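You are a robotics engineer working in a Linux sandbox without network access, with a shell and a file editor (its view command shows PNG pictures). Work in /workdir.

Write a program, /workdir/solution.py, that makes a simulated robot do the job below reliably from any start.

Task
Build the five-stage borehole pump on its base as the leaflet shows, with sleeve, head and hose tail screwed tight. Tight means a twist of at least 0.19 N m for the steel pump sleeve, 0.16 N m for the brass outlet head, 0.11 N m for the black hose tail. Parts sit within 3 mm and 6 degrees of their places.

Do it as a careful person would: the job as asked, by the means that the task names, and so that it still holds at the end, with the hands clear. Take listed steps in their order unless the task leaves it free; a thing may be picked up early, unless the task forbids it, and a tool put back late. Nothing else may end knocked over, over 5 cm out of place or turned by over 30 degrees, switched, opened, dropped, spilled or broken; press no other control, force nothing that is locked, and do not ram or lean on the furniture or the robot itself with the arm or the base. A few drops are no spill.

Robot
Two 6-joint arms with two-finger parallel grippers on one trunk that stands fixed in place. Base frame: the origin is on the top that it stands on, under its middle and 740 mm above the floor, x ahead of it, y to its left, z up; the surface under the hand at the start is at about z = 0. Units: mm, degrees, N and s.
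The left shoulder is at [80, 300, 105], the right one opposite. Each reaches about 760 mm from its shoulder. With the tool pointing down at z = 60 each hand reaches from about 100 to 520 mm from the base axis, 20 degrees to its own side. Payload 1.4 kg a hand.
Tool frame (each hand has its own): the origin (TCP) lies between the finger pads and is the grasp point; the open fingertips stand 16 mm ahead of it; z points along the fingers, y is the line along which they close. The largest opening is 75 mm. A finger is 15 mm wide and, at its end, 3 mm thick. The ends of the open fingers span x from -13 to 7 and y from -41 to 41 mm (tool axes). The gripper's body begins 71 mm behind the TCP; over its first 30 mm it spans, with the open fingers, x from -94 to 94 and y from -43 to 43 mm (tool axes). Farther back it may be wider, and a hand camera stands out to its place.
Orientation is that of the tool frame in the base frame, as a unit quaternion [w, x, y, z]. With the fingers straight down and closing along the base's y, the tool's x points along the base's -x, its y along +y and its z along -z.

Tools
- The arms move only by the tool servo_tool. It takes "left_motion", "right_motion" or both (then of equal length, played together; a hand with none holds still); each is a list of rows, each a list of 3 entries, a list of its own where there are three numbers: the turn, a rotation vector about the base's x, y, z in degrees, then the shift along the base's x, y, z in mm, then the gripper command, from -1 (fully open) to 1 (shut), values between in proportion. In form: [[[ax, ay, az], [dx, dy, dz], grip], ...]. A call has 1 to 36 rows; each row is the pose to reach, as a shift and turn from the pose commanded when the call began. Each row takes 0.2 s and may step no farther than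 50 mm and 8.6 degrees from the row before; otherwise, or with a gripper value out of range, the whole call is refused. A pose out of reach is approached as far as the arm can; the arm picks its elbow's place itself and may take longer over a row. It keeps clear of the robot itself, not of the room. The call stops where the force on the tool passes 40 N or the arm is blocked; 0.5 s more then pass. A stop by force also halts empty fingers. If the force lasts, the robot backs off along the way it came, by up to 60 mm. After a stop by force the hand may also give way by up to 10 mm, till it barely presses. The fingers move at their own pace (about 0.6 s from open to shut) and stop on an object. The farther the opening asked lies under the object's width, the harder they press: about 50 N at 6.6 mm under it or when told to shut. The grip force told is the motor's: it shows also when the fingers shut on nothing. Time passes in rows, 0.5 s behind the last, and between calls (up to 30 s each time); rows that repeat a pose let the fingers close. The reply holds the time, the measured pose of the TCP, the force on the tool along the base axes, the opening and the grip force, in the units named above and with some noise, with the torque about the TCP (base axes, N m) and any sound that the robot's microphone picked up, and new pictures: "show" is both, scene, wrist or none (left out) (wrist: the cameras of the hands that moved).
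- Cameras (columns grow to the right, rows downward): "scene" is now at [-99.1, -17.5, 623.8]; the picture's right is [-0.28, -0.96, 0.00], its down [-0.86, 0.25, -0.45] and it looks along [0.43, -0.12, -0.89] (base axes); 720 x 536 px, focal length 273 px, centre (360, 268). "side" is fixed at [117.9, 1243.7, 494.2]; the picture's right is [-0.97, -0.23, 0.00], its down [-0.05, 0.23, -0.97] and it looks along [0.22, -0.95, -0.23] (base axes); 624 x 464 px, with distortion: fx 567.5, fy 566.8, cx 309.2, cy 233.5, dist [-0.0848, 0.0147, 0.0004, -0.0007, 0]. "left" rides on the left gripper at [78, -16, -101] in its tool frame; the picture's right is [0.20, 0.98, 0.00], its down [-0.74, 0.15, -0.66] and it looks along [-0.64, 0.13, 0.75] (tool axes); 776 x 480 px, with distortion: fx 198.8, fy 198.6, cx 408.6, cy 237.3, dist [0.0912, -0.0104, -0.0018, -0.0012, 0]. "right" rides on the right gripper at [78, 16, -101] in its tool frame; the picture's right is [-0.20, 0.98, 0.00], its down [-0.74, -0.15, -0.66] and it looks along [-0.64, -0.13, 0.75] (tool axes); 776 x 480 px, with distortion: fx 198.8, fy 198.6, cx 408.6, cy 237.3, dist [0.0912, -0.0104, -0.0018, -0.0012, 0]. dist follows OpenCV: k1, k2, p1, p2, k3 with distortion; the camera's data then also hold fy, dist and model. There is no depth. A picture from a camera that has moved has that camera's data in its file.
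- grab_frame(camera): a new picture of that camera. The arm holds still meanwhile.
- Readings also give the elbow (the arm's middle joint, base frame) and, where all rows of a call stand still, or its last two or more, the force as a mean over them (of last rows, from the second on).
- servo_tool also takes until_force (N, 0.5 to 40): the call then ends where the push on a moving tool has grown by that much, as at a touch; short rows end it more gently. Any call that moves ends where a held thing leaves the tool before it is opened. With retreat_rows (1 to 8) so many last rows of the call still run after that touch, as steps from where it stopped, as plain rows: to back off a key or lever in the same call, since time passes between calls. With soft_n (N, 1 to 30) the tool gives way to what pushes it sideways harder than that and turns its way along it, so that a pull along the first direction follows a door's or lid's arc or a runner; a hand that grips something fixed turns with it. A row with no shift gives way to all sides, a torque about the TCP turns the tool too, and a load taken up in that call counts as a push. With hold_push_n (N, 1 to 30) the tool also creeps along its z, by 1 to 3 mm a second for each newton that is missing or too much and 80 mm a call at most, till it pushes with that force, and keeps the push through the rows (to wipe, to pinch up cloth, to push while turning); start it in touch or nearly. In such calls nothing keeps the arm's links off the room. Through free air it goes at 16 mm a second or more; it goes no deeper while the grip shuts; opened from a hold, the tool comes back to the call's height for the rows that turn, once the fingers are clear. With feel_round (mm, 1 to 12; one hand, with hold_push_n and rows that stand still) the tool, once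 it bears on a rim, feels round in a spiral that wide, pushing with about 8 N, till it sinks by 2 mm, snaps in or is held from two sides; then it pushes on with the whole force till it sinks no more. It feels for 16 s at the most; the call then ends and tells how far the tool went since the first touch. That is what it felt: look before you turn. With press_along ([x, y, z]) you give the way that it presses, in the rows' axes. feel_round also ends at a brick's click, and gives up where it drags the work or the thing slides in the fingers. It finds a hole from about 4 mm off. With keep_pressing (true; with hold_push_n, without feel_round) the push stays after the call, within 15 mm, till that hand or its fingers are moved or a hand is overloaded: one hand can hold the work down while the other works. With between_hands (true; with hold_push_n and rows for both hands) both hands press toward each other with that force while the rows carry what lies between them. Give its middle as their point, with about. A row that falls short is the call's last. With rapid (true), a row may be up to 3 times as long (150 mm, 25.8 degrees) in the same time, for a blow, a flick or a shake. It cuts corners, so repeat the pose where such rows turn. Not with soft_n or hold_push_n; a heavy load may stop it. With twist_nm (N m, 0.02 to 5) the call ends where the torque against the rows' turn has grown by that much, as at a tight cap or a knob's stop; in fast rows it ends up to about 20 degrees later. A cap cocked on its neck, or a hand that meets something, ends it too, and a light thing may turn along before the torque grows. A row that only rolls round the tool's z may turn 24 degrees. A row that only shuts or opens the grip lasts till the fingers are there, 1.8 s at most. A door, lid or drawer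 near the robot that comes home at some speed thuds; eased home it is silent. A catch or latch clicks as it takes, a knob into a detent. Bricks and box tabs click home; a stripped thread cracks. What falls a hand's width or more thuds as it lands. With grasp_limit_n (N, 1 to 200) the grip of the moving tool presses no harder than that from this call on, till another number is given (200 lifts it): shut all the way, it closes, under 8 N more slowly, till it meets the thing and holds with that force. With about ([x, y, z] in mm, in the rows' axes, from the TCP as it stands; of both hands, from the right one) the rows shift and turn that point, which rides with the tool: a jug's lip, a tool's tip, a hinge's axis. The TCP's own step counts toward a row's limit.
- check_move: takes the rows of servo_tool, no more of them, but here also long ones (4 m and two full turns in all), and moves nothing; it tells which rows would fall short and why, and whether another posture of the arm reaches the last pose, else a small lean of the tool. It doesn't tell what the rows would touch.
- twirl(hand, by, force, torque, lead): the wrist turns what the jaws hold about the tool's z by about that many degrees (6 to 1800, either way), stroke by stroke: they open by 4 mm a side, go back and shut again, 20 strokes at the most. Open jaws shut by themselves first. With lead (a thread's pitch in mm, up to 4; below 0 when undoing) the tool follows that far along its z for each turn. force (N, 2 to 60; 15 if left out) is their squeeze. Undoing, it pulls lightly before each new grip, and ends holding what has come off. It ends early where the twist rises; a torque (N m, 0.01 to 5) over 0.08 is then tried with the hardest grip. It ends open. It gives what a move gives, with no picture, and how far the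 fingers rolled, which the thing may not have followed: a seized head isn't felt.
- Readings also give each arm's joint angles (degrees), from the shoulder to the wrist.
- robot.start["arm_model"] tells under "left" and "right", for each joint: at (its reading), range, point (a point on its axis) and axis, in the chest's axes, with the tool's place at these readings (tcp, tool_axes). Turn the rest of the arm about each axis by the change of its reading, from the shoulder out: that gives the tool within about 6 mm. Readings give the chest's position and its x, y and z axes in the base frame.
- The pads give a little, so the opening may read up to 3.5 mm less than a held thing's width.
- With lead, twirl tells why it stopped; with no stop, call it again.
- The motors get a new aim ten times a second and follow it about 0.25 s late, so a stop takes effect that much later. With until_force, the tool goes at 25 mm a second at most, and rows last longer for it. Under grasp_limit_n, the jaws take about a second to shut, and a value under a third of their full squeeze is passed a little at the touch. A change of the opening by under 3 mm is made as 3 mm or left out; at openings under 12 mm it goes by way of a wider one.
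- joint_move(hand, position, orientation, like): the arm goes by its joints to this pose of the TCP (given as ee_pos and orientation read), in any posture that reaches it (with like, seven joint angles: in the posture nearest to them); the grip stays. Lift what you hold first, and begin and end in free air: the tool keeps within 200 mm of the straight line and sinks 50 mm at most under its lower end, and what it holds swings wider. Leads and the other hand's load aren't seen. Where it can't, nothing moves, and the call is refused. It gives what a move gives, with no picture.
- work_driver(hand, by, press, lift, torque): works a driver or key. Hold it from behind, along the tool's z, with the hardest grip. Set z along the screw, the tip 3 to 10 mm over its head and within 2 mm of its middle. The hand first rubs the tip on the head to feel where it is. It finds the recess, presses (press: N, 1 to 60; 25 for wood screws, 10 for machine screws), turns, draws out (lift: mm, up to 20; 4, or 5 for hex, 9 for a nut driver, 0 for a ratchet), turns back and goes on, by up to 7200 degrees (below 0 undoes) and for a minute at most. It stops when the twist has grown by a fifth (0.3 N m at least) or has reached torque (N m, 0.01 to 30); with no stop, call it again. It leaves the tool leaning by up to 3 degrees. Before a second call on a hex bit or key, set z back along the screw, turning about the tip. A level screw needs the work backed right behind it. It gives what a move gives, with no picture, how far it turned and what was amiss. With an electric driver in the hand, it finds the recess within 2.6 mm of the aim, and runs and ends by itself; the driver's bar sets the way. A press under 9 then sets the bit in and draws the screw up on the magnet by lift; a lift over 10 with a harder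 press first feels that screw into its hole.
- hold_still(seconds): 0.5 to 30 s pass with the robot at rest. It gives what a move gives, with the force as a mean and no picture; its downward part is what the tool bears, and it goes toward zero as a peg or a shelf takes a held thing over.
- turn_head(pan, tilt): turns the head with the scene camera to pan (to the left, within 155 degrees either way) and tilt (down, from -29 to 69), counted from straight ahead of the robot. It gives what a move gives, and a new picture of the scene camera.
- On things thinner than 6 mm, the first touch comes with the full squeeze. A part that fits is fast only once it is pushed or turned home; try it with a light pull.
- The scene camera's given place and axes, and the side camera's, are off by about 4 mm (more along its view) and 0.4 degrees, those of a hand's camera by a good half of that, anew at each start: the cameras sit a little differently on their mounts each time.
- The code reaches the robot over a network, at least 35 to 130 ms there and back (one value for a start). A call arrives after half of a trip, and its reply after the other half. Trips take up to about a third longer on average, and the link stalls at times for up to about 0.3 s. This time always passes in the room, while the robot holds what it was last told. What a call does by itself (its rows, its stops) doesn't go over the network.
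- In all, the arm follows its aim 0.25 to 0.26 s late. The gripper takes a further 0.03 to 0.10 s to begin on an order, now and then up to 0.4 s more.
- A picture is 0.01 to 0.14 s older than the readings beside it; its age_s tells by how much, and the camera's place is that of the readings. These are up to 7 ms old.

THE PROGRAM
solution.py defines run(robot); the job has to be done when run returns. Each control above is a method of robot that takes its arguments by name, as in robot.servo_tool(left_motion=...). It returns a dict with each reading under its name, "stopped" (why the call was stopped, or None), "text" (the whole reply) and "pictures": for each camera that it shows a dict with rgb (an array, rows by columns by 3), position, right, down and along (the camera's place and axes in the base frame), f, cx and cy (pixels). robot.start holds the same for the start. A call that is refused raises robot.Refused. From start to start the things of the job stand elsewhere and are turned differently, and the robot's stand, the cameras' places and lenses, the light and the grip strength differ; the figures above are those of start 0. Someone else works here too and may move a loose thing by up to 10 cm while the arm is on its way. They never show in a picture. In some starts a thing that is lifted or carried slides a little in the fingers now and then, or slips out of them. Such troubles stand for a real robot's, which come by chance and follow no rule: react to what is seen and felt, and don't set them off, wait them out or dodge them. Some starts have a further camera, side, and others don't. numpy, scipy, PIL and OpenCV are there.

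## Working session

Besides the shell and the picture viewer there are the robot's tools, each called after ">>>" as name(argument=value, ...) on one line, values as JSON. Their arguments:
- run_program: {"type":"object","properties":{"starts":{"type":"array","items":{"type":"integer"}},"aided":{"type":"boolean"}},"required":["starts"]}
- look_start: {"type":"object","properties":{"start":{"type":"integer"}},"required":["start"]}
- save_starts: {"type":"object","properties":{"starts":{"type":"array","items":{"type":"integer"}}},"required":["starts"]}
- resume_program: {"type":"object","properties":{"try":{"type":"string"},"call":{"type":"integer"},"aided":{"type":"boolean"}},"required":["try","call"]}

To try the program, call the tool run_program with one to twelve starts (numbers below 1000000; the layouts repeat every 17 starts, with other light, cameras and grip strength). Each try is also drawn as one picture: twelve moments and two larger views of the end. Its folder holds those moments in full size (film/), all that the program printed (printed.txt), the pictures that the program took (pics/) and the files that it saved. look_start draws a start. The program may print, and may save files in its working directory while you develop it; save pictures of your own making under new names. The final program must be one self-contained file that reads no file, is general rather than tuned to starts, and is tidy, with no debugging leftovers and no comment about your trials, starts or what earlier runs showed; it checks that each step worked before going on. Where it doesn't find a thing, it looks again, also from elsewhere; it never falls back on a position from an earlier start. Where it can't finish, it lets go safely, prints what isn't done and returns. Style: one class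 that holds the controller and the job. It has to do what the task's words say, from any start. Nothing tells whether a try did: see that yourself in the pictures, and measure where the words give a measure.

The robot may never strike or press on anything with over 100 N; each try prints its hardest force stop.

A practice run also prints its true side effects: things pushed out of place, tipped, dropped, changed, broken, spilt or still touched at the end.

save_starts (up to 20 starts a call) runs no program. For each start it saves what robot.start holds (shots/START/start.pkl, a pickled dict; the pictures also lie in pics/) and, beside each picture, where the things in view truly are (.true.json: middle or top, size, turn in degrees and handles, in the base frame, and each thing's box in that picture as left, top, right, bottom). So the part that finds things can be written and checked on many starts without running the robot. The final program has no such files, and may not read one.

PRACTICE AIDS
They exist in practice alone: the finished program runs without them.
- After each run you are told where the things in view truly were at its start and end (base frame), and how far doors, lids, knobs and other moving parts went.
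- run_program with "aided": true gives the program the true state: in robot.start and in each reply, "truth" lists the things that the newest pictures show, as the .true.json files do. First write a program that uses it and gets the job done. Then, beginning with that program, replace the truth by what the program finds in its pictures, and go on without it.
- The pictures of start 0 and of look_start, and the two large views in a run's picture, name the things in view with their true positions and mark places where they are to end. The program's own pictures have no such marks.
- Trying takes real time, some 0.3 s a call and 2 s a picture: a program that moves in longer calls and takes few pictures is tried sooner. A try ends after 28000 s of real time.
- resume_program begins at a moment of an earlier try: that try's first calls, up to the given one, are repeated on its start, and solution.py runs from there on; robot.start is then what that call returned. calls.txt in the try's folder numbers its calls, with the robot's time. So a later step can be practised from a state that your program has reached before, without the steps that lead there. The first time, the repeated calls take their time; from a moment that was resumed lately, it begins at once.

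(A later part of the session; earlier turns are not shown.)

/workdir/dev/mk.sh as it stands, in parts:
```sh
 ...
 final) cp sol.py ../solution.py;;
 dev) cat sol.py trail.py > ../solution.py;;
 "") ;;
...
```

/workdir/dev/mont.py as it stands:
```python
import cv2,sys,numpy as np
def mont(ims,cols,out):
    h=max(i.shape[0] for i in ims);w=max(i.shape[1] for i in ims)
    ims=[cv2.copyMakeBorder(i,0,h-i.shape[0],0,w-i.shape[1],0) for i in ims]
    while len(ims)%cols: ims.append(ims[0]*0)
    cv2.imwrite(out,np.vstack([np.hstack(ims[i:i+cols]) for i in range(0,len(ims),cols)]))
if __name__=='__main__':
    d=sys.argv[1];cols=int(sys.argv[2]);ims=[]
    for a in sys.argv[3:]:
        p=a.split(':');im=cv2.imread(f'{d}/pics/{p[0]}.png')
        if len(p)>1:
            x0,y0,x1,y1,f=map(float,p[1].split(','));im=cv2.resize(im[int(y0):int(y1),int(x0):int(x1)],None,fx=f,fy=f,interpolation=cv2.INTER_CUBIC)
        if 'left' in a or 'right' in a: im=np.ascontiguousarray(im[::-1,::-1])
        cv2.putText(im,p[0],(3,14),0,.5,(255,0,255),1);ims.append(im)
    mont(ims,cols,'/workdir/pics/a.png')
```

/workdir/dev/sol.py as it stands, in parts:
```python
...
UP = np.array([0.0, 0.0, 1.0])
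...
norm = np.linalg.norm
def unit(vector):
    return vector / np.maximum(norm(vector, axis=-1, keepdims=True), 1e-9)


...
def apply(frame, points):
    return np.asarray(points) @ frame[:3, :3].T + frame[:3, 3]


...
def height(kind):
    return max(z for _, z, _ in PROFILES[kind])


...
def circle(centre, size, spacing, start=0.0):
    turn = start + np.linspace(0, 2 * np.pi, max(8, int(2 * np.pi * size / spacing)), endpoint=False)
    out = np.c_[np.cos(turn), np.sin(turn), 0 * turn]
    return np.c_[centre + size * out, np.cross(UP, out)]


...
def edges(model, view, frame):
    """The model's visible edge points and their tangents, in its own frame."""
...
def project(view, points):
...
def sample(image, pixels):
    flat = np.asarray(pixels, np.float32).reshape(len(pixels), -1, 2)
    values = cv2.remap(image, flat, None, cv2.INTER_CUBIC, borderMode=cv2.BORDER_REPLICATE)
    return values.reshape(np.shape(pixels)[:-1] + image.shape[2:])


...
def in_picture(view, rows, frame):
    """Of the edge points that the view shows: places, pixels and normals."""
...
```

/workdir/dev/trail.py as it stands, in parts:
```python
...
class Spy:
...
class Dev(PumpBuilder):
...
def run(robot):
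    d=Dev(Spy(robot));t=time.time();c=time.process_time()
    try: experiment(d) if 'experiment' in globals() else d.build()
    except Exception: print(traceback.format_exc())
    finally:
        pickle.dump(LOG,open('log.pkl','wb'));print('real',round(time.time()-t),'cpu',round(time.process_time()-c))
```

```bash
cd /workdir/dev; python3 - <<'E'
p='trail.py';s=open(p).read()
s=s.replace("    d=Dev(Spy(robot));","    sys.stdout=open('out.txt','w',buffering=1)\n    d=Dev(Spy(robot));")
open(p,'w').write(s)
E
cat > show.py <<'E'
"""show.py RUN COLS SIZE item...   item: fN (find N overlay), vN[:span[:z]] (view N round the pump), wN (whole view)"""
import sys,pickle,glob,numpy as np,cv2
from sol import *
from mont import mont
np.set_printoptions(precision=2,suppress=True,linewidth=200)
def load(run): return pickle.load(open(glob.glob(f'/workdir/runs/{run}*/log.pkl')[0] if not glob.glob(f'/workdir/runs/{run}/log.pkl') else f'/workdir/runs/{run}/log.pkl','rb'))
def view_of(L,n,f=None):
    d=L['views'][n];e=f or d
    return SimpleNamespace(rgb=cv2.imdecode(d['png'],1).astype(np.float32),frame=e['frame'].copy(),hidden=cv2.imdecode(e['hidden'],0),tones=None,field=None,focal=d['focal'],centre=d['centre'],dist=d['dist'])
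def zoom(view,centre,span,size,pts=(),text='',mask=False):
    C=view.frame[:3,3];a=unit(np.array(centre)-C);r=unit(np.cross(a,UP));d=np.cross(a,r);D=norm(centre-C)
    g=(np.arange(size)-size/2)*span/size;px=project(view,centre+g[None,:,None]*r+g[:,None,None]*d)
    im=np.clip(255*(np.clip(sample(view.rgb,px),0,255)/255)**.8,0,255).astype(np.uint8)[...,::-1].copy()
    if mask: im[cv2.Canny((sample(view.hidden.astype(np.float32),px)>.5).astype(np.uint8)*255,50,100)>0]=(255,200,0)
    for k,p in enumerate(pts):
        q=p-C;z=q@a
        for u,v in zip(q@r/z*D*size/span+size/2,q@d/z*D*size/span+size/2): cv2.circle(im,(int(u*16),int(v*16)),14,[(0,255,0),(255,0,255),(255,255,0)][k%3],-1,cv2.LINE_AA,4)
    cv2.putText(im,text,(3,14),0,.5,(0,255,255),1)
    return im
def draw(L,it,size):
    p=it[1:].split(':');n=int(p[0])
    if it[0]=='f':
        f=L['finds'][n];v=view_of(L,f['view'],f);F=f['res'].frame;P=in_picture(v,edges(f['model'],v,F),F)[0]
        A=apply(F,edges(f['model'],v,F)[:,:3]);c=(A.min(0)+A.max(0))/2
        return zoom(v,c,float(p[1]) if len(p)>1 else max(np.ptp(A,axis=0).max()*1.35,60),size,[P],f"{it} v{f['view']} {f['res'].score:.2f}",True)
    v=view_of(L,n);d=L['views'][n]
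    if it[0]=='w':
        im=v.rgb[...,::-1].astype(np.uint8);im=im if d['cam']=='scene' else im[::-1,::-1]
        return cv2.resize(im,None,fx=size/480,fy=size/480)
    top=max(z+height(k) for k,z in d['built'])
    return zoom(v,d['base'][:3,3]+UP*(float(p[2]) if len(p)>2 else top),float(p[1]) if len(p)>1 else 90,size,(),it+' '+d['cam'])
if __name__=='__main__':
    L=load(sys.argv[1]);mont([draw(L,it,int(sys.argv[3])) for it in sys.argv[4:]],int(sys.argv[2]),'/workdir/pics/a.png')
E
head -42 ../runs/008_start2/printed.txt | cut -c1-170; head -40 ../runs/008_start10/printed.txt | cut -c1-170; OMP_NUM_THREADS=1 python3 show.py 008_start2 4 440 f16 f17 f19 f20 f21 f22 f23 f25 f26 v25:150:60 v26:150:60 f27
```

```text
   find 0 v 0 left fingers 0.96 [ 0.16  0.28  1.13  0.03 -0.   -0.02]
   find 1 v 1 right fingers 0.96 [-0.82 -0.57  2.88  0.03  0.   -0.02]
   find 2 v 2 scene shaft 0.35 [-9.69  4.05 -0.   -0.    0.01 -2.81]
   find 3 v 2 scene shaft 0.76 [12.07 -0.6  -0.   -0.06  0.04  0.38]
   find 4 v 3 left shaft 0.75 [  7.43 -15.72  17.3   -3.01  -1.97   0.61]
   find 5 v 4 left shaft 0.77 [ 0.65  2.48 -1.35  0.04  0.12  0.39]
   find 6 v 5 left shaft 0.79 [-0.1  -0.25  4.56 -0.35 -0.59 -0.  ]
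   find 7 v 6 left shaft 0.68 [ 0.73  1.06 -0.23 -0.51  0.33 -0.37]
   find 8 v 7 left shaft 0.64 [ 1.04  1.37  0.68 -0.06 -0.09  0.42]
   find 9 v 8 left shaft 0.76 [ 1.71 -1.35  0.74  0.08 -0.05  0.03]
   find 10 v 9 right shaft 0.77 [  1.32  -7.47 -10.76  -1.17   2.61   0.55]
   find 11 v 10 right shaft 0.73 [-1.09  0.5   2.33  0.31  0.45 -0.22]
   find 12 v 11 right shaft 0.75 [ 2.26 -1.34  0.08  0.09 -0.43 -0.26]
   find 13 v 12 right shaft 0.74 [ 0.32  1.    0.48  0.2  -0.01 -0.12]
   find 14 v 13 right shaft 0.75 [ 0.84 -0.25  0.56 -0.08 -0.12  0.24]
   find 15 v 14 right shaft 0.8 [-0.44 -1.22 -1.85 -0.24  0.18  0.13]
[31 68s] left 6 [-0.57  0.14  0.59  3.08 -0.2  -1.6 ] [ 4.68 -2.48  0.  ] [  77.9   -16.4  -101.89]
[31 68s] right 6 [ 0.43 -0.72  0.71 -2.53  1.1   0.23] [-12.94   2.1    0.  ] [  79.09   16.73 -102.99]
[31 68s] [365.71 -18.77  -0.  ]
[31 68s] kept prep
[32 68s] strainer left 42 18.905178585127462 [568.63 358.05   0.  ]
   find 16 v 16 left strainer 0.66 [-0.76  2.25 -3.73  0.06 -0.08 -0.  ]
[41 85s] picked True left [202.58 379.03  34.84] tilt [-0.12 -0.02] F [-0.5, 0.3, -1.0] [0.02, -0.03, 0.0] open 58.9 lag [ 0.   -1.28 -1.24  1.35 -0.82 -0.  ]
   find 17 v 17 left strainer 0.63 [-0.49  1.22  3.36  1.73  0.12 -0.  ]
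   find 18 v 18 left strainer 0.64 [ 0.35 -0.81  0.34 -4.31 -1.05  0.  ]
   find 19 v 19 left strainer 0.68 [-0.46  0.34  0.31 -0.52  0.58 -0.  ]
   find 20 v 19 left shaft 0.78 [ 3.68 -9.74  0.07 -0.36  0.01 -0.  ]
   find 21 v 20 right strainer 0.7 [-1.75  1.42 -4.11 -0.52  0.81  0.  ]
   find 22 v 20 right shaft 0.73 [-0.42 -1.43 -2.88 -0.18 -0.16 -0.  ]
   find 23 v 21 left strainer 0.69 [-0.07  0.09  0.03 -0.27 -0.22  0.  ]
   find 24 v 21 left shaft 0.8 [ 2.27 -5.46  0.03 -0.39  0.16 -0.  ]
   find 25 v 22 right strainer 0.78 [ 0.65 -1.42 -3.8  -0.8   0.73  0.  ]
   find 26 v 22 right shaft 0.72 [ 0.02 -0.81  0.   -0.21 -0.15 -0.  ]
[57 106s] over left [ -0.43  -0.13 178.8 ] tilt [-0.14  0.11] F [1.7, -1.2, 1.4] [-0.01, 0.01, -0.03] open 58.6 lag [ 0.34 -1.02  0.97 -0.99  0.79  0.63]
[57 106s] TRUE [('stra', [369.0, -22.0], [180.0, 211.0], 115.0, 1)]
[57 106s] kept strainer
[58 108s] to 171.3 left [ -0.06   0.38 171.54] tilt [-0.27  0.36] F [0.9, -0.6, 0.6] [0.02, 0.02, 0.01] open 58.6 lag [ 0.08 -0.62  0.26 -0.41  0.1  -0.75]
[59 109s] to 161.3 left [  0.51  -0.87 160.48] tilt [-0.    0.11] F [0.9, -2.2, 0.6] [0.01, 0.01, 0.04] open 58.6 lag [-0.   -0.11  1.06 -0.9   0.09 -0.01]
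[60 111s] to 151.3 left [  1.06   0.27 152.19] tilt [ 0.08 -0.04] F [0.9, -0.3, 0.1] [0.04, 0.0, 0.0] open 58.6 lag [ 0.13 -1.45  1.71 -1.56  0.03  0.01]
[62 111s] TRUE [('stra', [370.0, -22.0], [154.0, 185.0], 115.0, 1)]
[63 113s] to 110 left [ -0.78  -1.29 111.63] tilt [0.08 0.04] F [1.8, -1.1, 0.3] [-0.02, 0.02, -0.01] open 58.6 lag [ 0.2  -1.29  1.63 -1.54  0.01 -0.14]
[64 115s] to 80 left [ 1.61  0.1  81.6 ] tilt [-0.4   0.07] F [-0.4, -0.1, -0.3] [0.02, 0.05, 0.05] open 58.6 lag [-0.27  1.23  1.41 -1.27  0.02 -0.27]
   find 0 v 0 left fingers 0.95 [ 0.84  0.4  -0.1   0.03  0.   -0.03]
   find 1 v 1 right fingers 0.87 [-1.53  0.68  1.95  0.04 -0.   -0.03]
   find 2 v 2 scene shaft 0.38 [-0.18 -0.65  0.   -0.   -0.   -8.02]
   find 3 v 2 scene shaft 0.75 [11.2   1.63  0.01  0.04  0.02  0.46]
   find 4 v 3 left shaft 0.82 [-11.39  18.6  -19.15   2.43   4.1    1.84]
   find 5 v 4 left shaft 0.74 [-1.87 -2.15 -0.38  0.37  0.78 -0.04]
   find 6 v 5 left shaft 0.79 [ 0.65 -1.82  2.6  -0.87 -0.41 -0.18]
   find 7 v 6 left shaft 0.71 [ 1.47  0.42 -0.05  0.03 -0.24  0.38]
   find 8 v 7 left shaft 0.78 [-0.45  0.53 -0.12 -0.06  0.11 -0.19]
   find 9 v 8 left shaft 0.78 [ 1.57 -0.52  1.12 -0.33 -0.17 -0.16]
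   find 10 v 9 right shaft 0.63 [-7.91  1.13  8.85  4.29  2.64 -6.87]
   find 11 v 10 right shaft 0.64 [-1.64 -1.69  1.48 -0.03  0.11 -0.55]
   find 12 v 11 right shaft 0.63 [ 2.96 -2.63  0.55  0.55 -0.48 -0.25]
   find 13 v 12 right shaft 0.57 [ 0.67  1.04 -0.53  0.55  0.21  0.32]
   find 14 v 13 right shaft 0.55 [ 2.04 -0.85  0.69  0.18 -0.05 -0.64]
   find 15 v 14 right shaft 0.62 [ 1.   -1.24 -0.48 -0.08  0.21 -0.17]
[31 64s] left 6 [-1.81 -0.13 -0.15 -4.05 -1.71 -3.45] [-12.9   -4.95   0.  ] [  77.35  -16.43 -100.71]
[31 64s] right 6 [ 1.45  0.17  0.55  1.13  1.44 -7.4 ] [19.99  3.3   0.  ] [  79.72   15.53 -102.51]
[31 64s] [380.21  83.18   0.01]
[31 64s] kept prep
[32 64s] strainer left 42 10.158985956909785 [442.35 229.49   0.  ]
   find 16 v 16 left strainer 0.66 [-2.16 -2.41 -2.78 -0.24  0.31 -0.  ]
   find 17 v 17 left strainer 0.63 [ 0.31  0.53  0.7   0.26 -0.56 -0.  ]
[41 79s] picked True left [ 59.73 145.75  37.32] tilt [-0.05 -0.12] F [0.6, 1.1, -1.2] [-0.02, -0.03, -0.04] open 58.9 lag [ 0.48 -1.21 -1.16  1.06  0.87  0.8 ]
   find 18 v 18 left strainer 0.67 [ 0.49  0.77  1.6   1.94  0.87 -0.  ]
   find 19 v 19 left strainer 0.69 [-0.53  0.06 -0.14 -0.63  1.29 -0.  ]
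   find 20 v 20 left strainer 0.68 [-0.09 -0.12  0.04  0.04 -0.23  0.  ]
   find 21 v 20 left shaft 0.63 [-2.17  2.5  -0.67 -0.06  0.12 -0.  ]
   find 22 v 21 right strainer 0.61 [ 1.93  0.46 -2.01 -0.84 -0.59 -0.  ]
   find 23 v 21 right shaft 0.43 [ 4.85  3.02 -1.3   0.19  0.02 -0.  ]
   find 24 v 22 left strainer 0.67 [-0.11  0.01 -0.01  0.29  0.75 -0.  ]
   find 25 v 22 left shaft 0.64 [-2.18  4.14  0.01 -0.06  0.19  0.  ]
   find 26 v 23 right strainer 0.59 [ 2.4  -1.66 -2.86 -1.03 -1.28 -0.  ]
   find 27 v 23 right shaft 0.45 [ 5.01  2.98  0.01  0.26  0.07 -0.  ]
[53 93s] over left [ -0.33  -0.34 184.62] tilt [-0.59  0.54] F [1.0, -1.2, -0.3] [0.04, 0.01, 0.01] open 58.9 lag [-0.33 -1.02  1.14 -1.06 -0.67 -0.68]
[53 93s] TRUE [('stra', [369.0, 78.0], [186.0, 217.0], 145.0, 1)]
[53 93s] kept strainer
[54 94s] to 171.3 left [  0.55  -0.52 166.66] tilt [ 0.36 -0.39] F [0.1, 0.8, 0.4] [0.04, 0.05, -0.03] open 58.9 lag [-0.1   0.69  0.87 -0.9   0.74  0.13]
[55 96s] to 161.3 left [  0.19  -0.86 160.93] tilt [0.24 0.23] F [1.8, -1.1, -0.2] [0.01, 0.02, -0.01] open 58.9 lag [-0.33 -1.4   1.27 -1.16 -0.61  0.5 ]
[56 98s] to 151.3 left [  0.9    1.05 151.02] tilt [-0.42 -0.25] F [1.6, -1.5, 1.5] [0.0, 0.03, 0.0] open 58.9 lag [-0.06 -1.    0.81 -0.78  0.35 -0.66]
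```

View /workdir/pics/a.png

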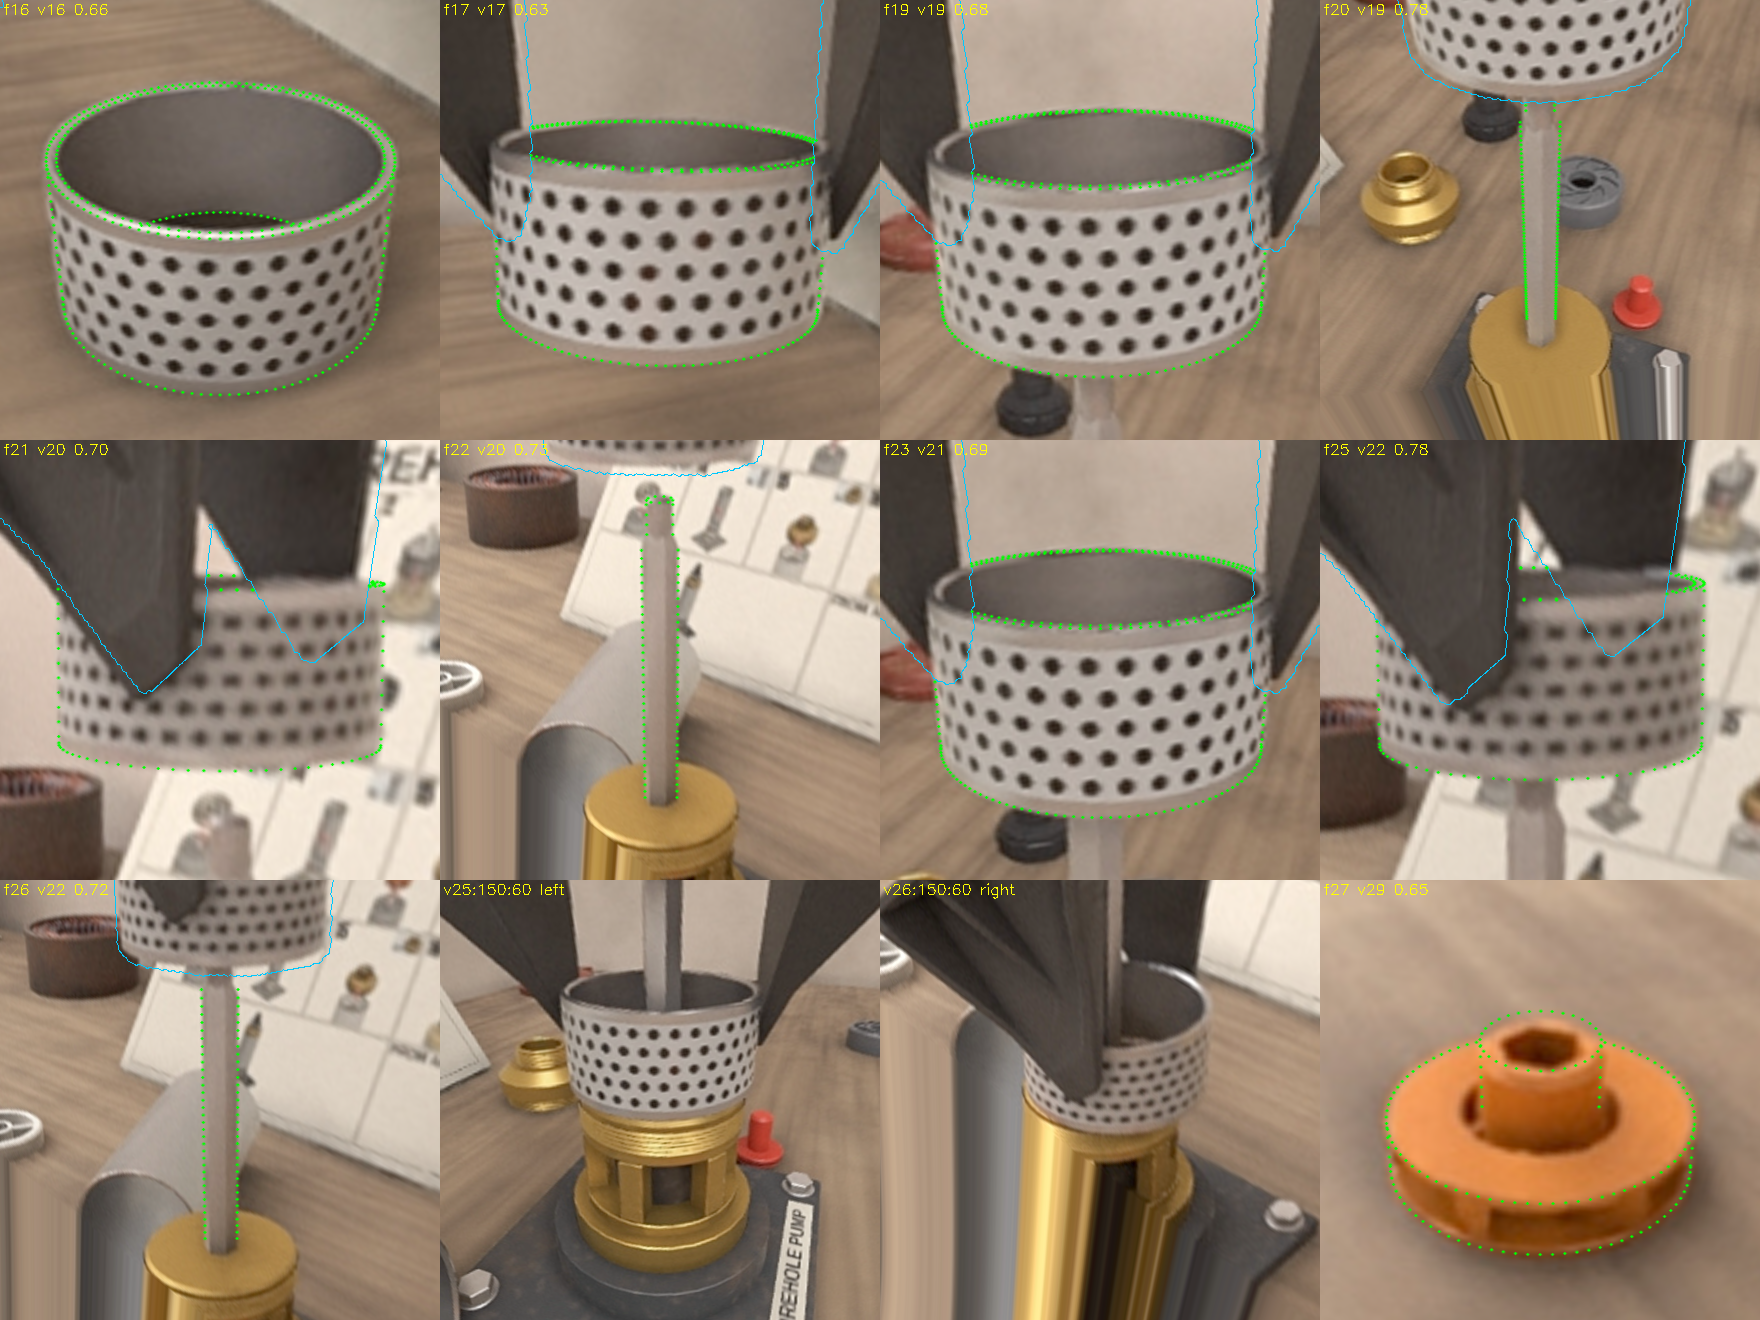

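```bash
cd /workdir; ls; ls dev dev/src runs; wc -l dev/src/*.py dev/*.py; cat dev/src/a_geometry.py
```

```text
__pycache__
dev
dump.py
pics
runs
shots
solution.py
start0
dev:
__pycache__
ba.py
dbg.py
e1.py
e2.py
e3.py
e4.py
e5.py
kin.py
lib0.py
mk.sh
mont.py
show.py
sol.py
src
t1.py
t10.py
t11.py
t12.py
t13.py
t14.py
t15.py
t16.py
t17.py
t18.py
t19.py
t2.py
t20.py
t21.py
t3.py
t4.py
t5.py
t6.py
t7.py
t8.py
t9.py
trail.py
vis.py
x1.py

dev/src:
a_geometry.py
b_vision.py
c_arm.py
d_job.py

runs:
002_start4
003_start2
004_start2
005_start0
005_start10
005_start15
005_start4
006_start19
006_start2
007_start0
007_start10
007_start2
007_start4
008_start10
008_start2
   221 dev/src/a_geometry.py
   277 dev/src/b_vision.py
   134 dev/src/c_arm.py
   489 dev/src/d_job.py
    25 dev/ba.py
    22 dev/dbg.py
    29 dev/e1.py
    35 dev/e2.py
    29 dev/e3.py
    23 dev/e4.py
    32 dev/e5.py
    30 dev/kin.py
    26 dev/lib0.py
    15 dev/mont.py
    33 dev/show.py
  1121 dev/sol.py
    18 dev/t1.py
    22 dev/t10.py
    21 dev/t11.py
    30 dev/t12.py
    38 dev/t13.py
     6 dev/t14.py
     8 dev/t15.py
    16 dev/t16.py
    45 dev/t17.py
    11 dev/t18.py
     8 dev/t19.py
     8 dev/t2.py
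    13 dev/t20.py
    22 dev/t21.py
    26 dev/t3.py
    15 dev/t4.py
    22 dev/t5.py
    18 dev/t6.py
    10 dev/t7.py
    11 dev/t8.py
    25 dev/t9.py
    50 dev/trail.py
   375 dev/vis.py
    27 dev/x1.py
  3386 total
"""Builds the five-stage borehole pump with two arms, by model-based vision and gentle pushes."""
from functools import lru_cache
from types import SimpleNamespace

import cv2
import numpy as np
from scipy.optimize import least_squares
from scipy.spatial.transform import Rotation

# ---------------------------------------------------------------- frames (mm, degrees)

UP = np.array([0.0, 0.0, 1.0])
inv = np.linalg.inv
norm = np.linalg.norm


def unit(vector):
    return vector / np.maximum(norm(vector, axis=-1, keepdims=True), 1e-9)


def rot(degrees):
    return cv2.Rodrigues(np.radians(np.asarray(degrees, float)))[0]


def rotvec(matrix):
    return np.degrees(Rotation.from_matrix(matrix[:3, :3]).as_rotvec())


def pose(place=(0, 0, 0), axes=np.eye(3)):
    frame = np.eye(4)
    frame[:3, :3], frame[:3, 3] = axes, place
    return frame


def spun(degrees):
    return pose(axes=rot(UP * degrees))


def apply(frame, points):
    return np.asarray(points) @ frame[:3, :3].T + frame[:3, 3]


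def nudged(frame, step):
    return pose(frame[:3, 3] + step[:3], rot(step[3:]) @ frame[:3, :3])


def offset(frame, start):
    """The shift and turn that nudge start onto frame."""
    return np.r_[frame[:3, 3] - start[:3, 3], rotvec(frame[:3, :3] @ start[:3, :3].T)]


def bearing(vector):
    return np.degrees(np.arctan2(vector[1], vector[0]))


def heading(degrees):
    return rot(UP * degrees)[:, 0]


def leaning(pitch):
    """Tool axes with the fingers down, tipped toward x by pitch."""
    return rot([0, -pitch, 0]) @ np.diag([-1.0, 1, -1])


def box(xs, ys, zs):
    return np.array([(x, y, z) for x in xs for y in ys for z in zs], float)


# ---------------------------------------------------------------- the parts

# Sections of the turned parts: radius, height, and whether that corner shows as an edge.
PROFILES = {
    "base": ((0, 7.6, 0), (40, 7.6, 0), (40, 21.5, 0), (32, 21.6, 1), (32, 30.9, 1), (26, 30.9, 0),
             (26, 57.7, 0), (26.6, 57.7, 1), (26.6, 68.5, 0), (26.5, 70.4, 1), (0, 70.4, 0)),
    "shaft": ((0, 0, 0), (5.6, 0, 0), (5.6, 92.6, 0), (3.95, 94.6, 0), (3.95, 106.9, 1), (0, 106.9, 0)),
    "strainer": ((28.3, 0, 1), (30, 0, 1), (30, 30, 1), (28.3, 30, 1)),
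    "impeller": ((5.6, 0, 0), (21, 0, 1), (21, 8, 1), (11, 8, 0), (8, 8, 0), (8, 19, 1), (5.6, 19, 0)),
    "diffuser": ((25, 0, 0), (27, 0, 1), (27, 18, 1), (26, 19, 0), (24.5, 19, 1), (24.5, 17, 0),
                 (11, 17, 0), (11, 19, 0), (9, 19, 1), (9, 12, 1), (25, 12, 0)),
    "spider": ((22, 0, 1), (27, 0, 1), (27, 11, 1), (26, 12, 0), (22, 12, 1)),
    "sleeve": ((28, 0, 1), (30, 0, 1), (30, 127, 1), (28, 127, 1)),
    "head": ((8, 0, 0), (27.5, 0, 1), (27.5, 8, 0), (30, 8, 1), (30, 18, 1), (20, 28, 1), (16, 28, 0),
             (16, 38, 1), (14, 38, 1), (14, 28, 0), (8, 28, 0)),
    "valve": ((0, 0, 0), (13, 0, 1), (13, 4, 1), (5, 6, 0), (5, 26, 1), (0, 26, 0)),
    "tail": ((16, 0, 0), (20.5, 0, 1), (20.5, 13, 1), (11, 17, 0), (11, 38, 0), (9.5, 46, 1), (7, 46, 1),
             (7, 10, 0), (16, 10, 0)),
}

# Brightness, redness and yellowness against the bench's wood: lowest, highest, share of the outline.
COLOURS = {
    "strainer": ((-1.0, -0.15, -0.18), (0.4, -0.03, -0.05), 0.55),
    "impeller": ((-2, 0.27, 0.3), (1, 0.8, 2.2), 0.8),
    "diffuser": ((-0.8, -0.25, -0.29), (0.25, -0.13, -0.17), 0.75),
    "spider": ((0.2, -0.2, -0.2), (1, -0.07, -0.06), 0.45),
    "sleeve": ((-0.7, -0.19, -0.21), (0.9, -0.04, -0.05), 0.65),
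    "head": ((-1.1, -0.1, 0.2), (0.8, 0.22, 1.2), 0.75),
    "valve": ((-1.2, 0.55, -0.12), (0.3, 1.4, 0.25), 0.7),
    "tail": ((-1.8, -0.2, -0.25), (-0.55, -0.04, -0.08), 0.75),
    "wood": ((-0.6, -0.04, -0.04), (0.35, 0.04, 0.04), 1),
}

SHAFT_FOOT = 70.4
SHAFT_TOP = 177.3
BARE_BASE = (("base", 0), ("shaft", SHAFT_FOOT))


def height(kind):
    return max(z for _, z, _ in PROFILES[kind])


def radius(kind):
    return max(r for r, _, _ in PROFILES[kind])


def middle(kind, frame):
    return apply(frame, UP * height(kind) / 2)


def resting(kind, spot, lie):
    """A part's frame on the bench. lie is "up", "down", or the bearing of its axis when on its side."""
    if lie == "up":
        return pose((*spot[:2], 0))
    if lie == "down":
        return pose((*spot[:2], height(kind)), rot([180, 0, 0]))
    return pose((*spot[:2], radius(kind)), rot(UP * lie) @ rot([0, 90, 0])) @ pose(-UP * height(kind) / 2)


def rims(kind, frame):
    turn = np.linspace(0, 2 * np.pi, 24, endpoint=False)
    return apply(frame, [np.c_[r * np.cos(turn), r * np.sin(turn), 0 * turn + z] for r, z, _ in PROFILES[kind]])


@lru_cache(None)
def section(kind):
    """The part's section as a mask of 0.1 mm cells, a little shrunk."""
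    corners = np.array(PROFILES[kind])[:, :2]
    grid = np.zeros((int(height(kind) * 10) + 41, int(radius(kind) * 10) + 21), np.uint8)
    cv2.fillPoly(grid, [np.round(corners * 10 + [0, 20]).astype(np.int32)], 1)
    return cv2.erode(grid, np.ones((5, 5), np.uint8))


def covered(kind, points, eye):
    """Which of the points the part hides from the eye, all in the part's frame."""
    grid = section(kind)
    ray = unit(eye - points)
    half = np.array([grid.shape[1], grid.shape[1], grid.shape[0] / 2]) / 10
    slabs = (np.array([-half, half])[:, None] + UP * (half[2] - 2) - points) / np.where(abs(ray) < 1e-6, 1e-6, ray)
    near = np.maximum(slabs.min(0).max(1), 0)
    far = np.minimum(slabs.max(0).min(1), norm(eye - points, axis=1))
    steps = (near[:, None] + (far - near)[:, None] * np.linspace(0, 1, 80) ** 1.3).astype(np.float32)
    x, y, z = (10 * points.T).astype(np.float32)[..., None] + steps * (10 * ray.T).astype(np.float32)[..., None]
    return cv2.remap(grid, np.sqrt(x * x + y * y), z + 20, cv2.INTER_NEAREST).any(1) & (far > near)


def strokes(corners, spacing):
    """Points along a polyline, each followed by its tangent."""
    corners, rows = np.array(corners, float), []
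    for first, last in zip(corners, corners[1:]):
        count = max(1, int(norm(last - first) / spacing))
        share = (np.arange(count)[:, None] + 0.5) / count
        rows.append(np.c_[first + share * (last - first), unit(last - first) + 0 * share])
    return np.vstack(rows)


def circle(centre, size, spacing, start=0.0):
    turn = start + np.linspace(0, 2 * np.pi, max(8, int(2 * np.pi * size / spacing)), endpoint=False)
    out = np.c_[np.cos(turn), np.sin(turn), 0 * turn]
    return np.c_[centre + size * out, np.cross(UP, out)]


def outline(kind, eye, spacing):
    """Points and tangents of a part's rims and flanks, as seen from the eye."""
    profile, rows = PROFILES[kind], []
    toward, away = np.arctan2(eye[1], eye[0]), max(np.hypot(eye[0], eye[1]), 1e-6)
    for (r, z, shows), (r2, z2, _) in zip(profile, profile[1:]):
        grazing = (r + (r2 - r) * (eye[2] - z) / (z2 - z)) / away if z2 - z > 2.5 and r > 0 else 2
        for side in (-1, 1) if abs(grazing) < 1 else ():
            out = heading(np.degrees(toward + side * np.arccos(grazing)))
            rows.append(strokes([out * r + UP * z, out * r2 + UP * z2], spacing))
    rows += [circle(UP * z, r, spacing, toward) for r, z, shows in profile if shows]
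    if kind == "base":
        rows += plate_outline(eye, spacing)
    return np.vstack(rows)


def plate_outline(eye, spacing):
    """The base's square plate with its label and four washers."""
    label = [(-52, 37.2, 7.5), (-44.5, 37.2, 7.5), (-44.5, -37.2, 7.5), (-52, -37.2, 7.5)]
    rows = [strokes(label + label[:1], spacing)]
    square = np.array([(1, 1, 0), (-1, 1, 0), (-1, -1, 0), (1, -1, 0)])
    for first, last in zip(square, np.roll(square, -1, 0)):
        level = UP * (0 if (first + last) @ eye / 2 > 57.5 else 7.5)
        rows.append(strokes([first * 57.5 + level, last * 57.5 + level], spacing))
        centre = first * 48 + UP * 8
        washer = circle(centre, 7.05, spacing)
        rows.append(washer[(washer[:, :2] - centre[:2]) @ unit((eye - centre)[:2]) > -2])
    return rows


def shape(shown, hiding=()):
    """An edge model of parts on one axis, each given as (kind, height of its foot)."""
    return SimpleNamespace(shown=tuple(shown), hiding=tuple(shown) + tuple(hiding), fixed=None)


def lone(kind):
    return shape([(kind, 0)])


def edges(model, view, frame):
    """The model's visible edge points and their tangents, in its own frame."""
    if model.fixed is not None:
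        return model.fixed
    eye = apply(inv(frame), view.frame[:3, 3])
    spacing = 2 * norm(eye) / view.focal[0]
    rows = np.vstack([outline(kind, eye - UP * z, spacing) + [0, 0, z, 0, 0, 0] for kind, z in model.shown])
    seen = np.ones(len(rows), bool)
    for kind, z in model.hiding:
        seen &= ~covered(kind, rows[:, :3] - UP * z, eye - UP * z)
    return rows[seen]
```

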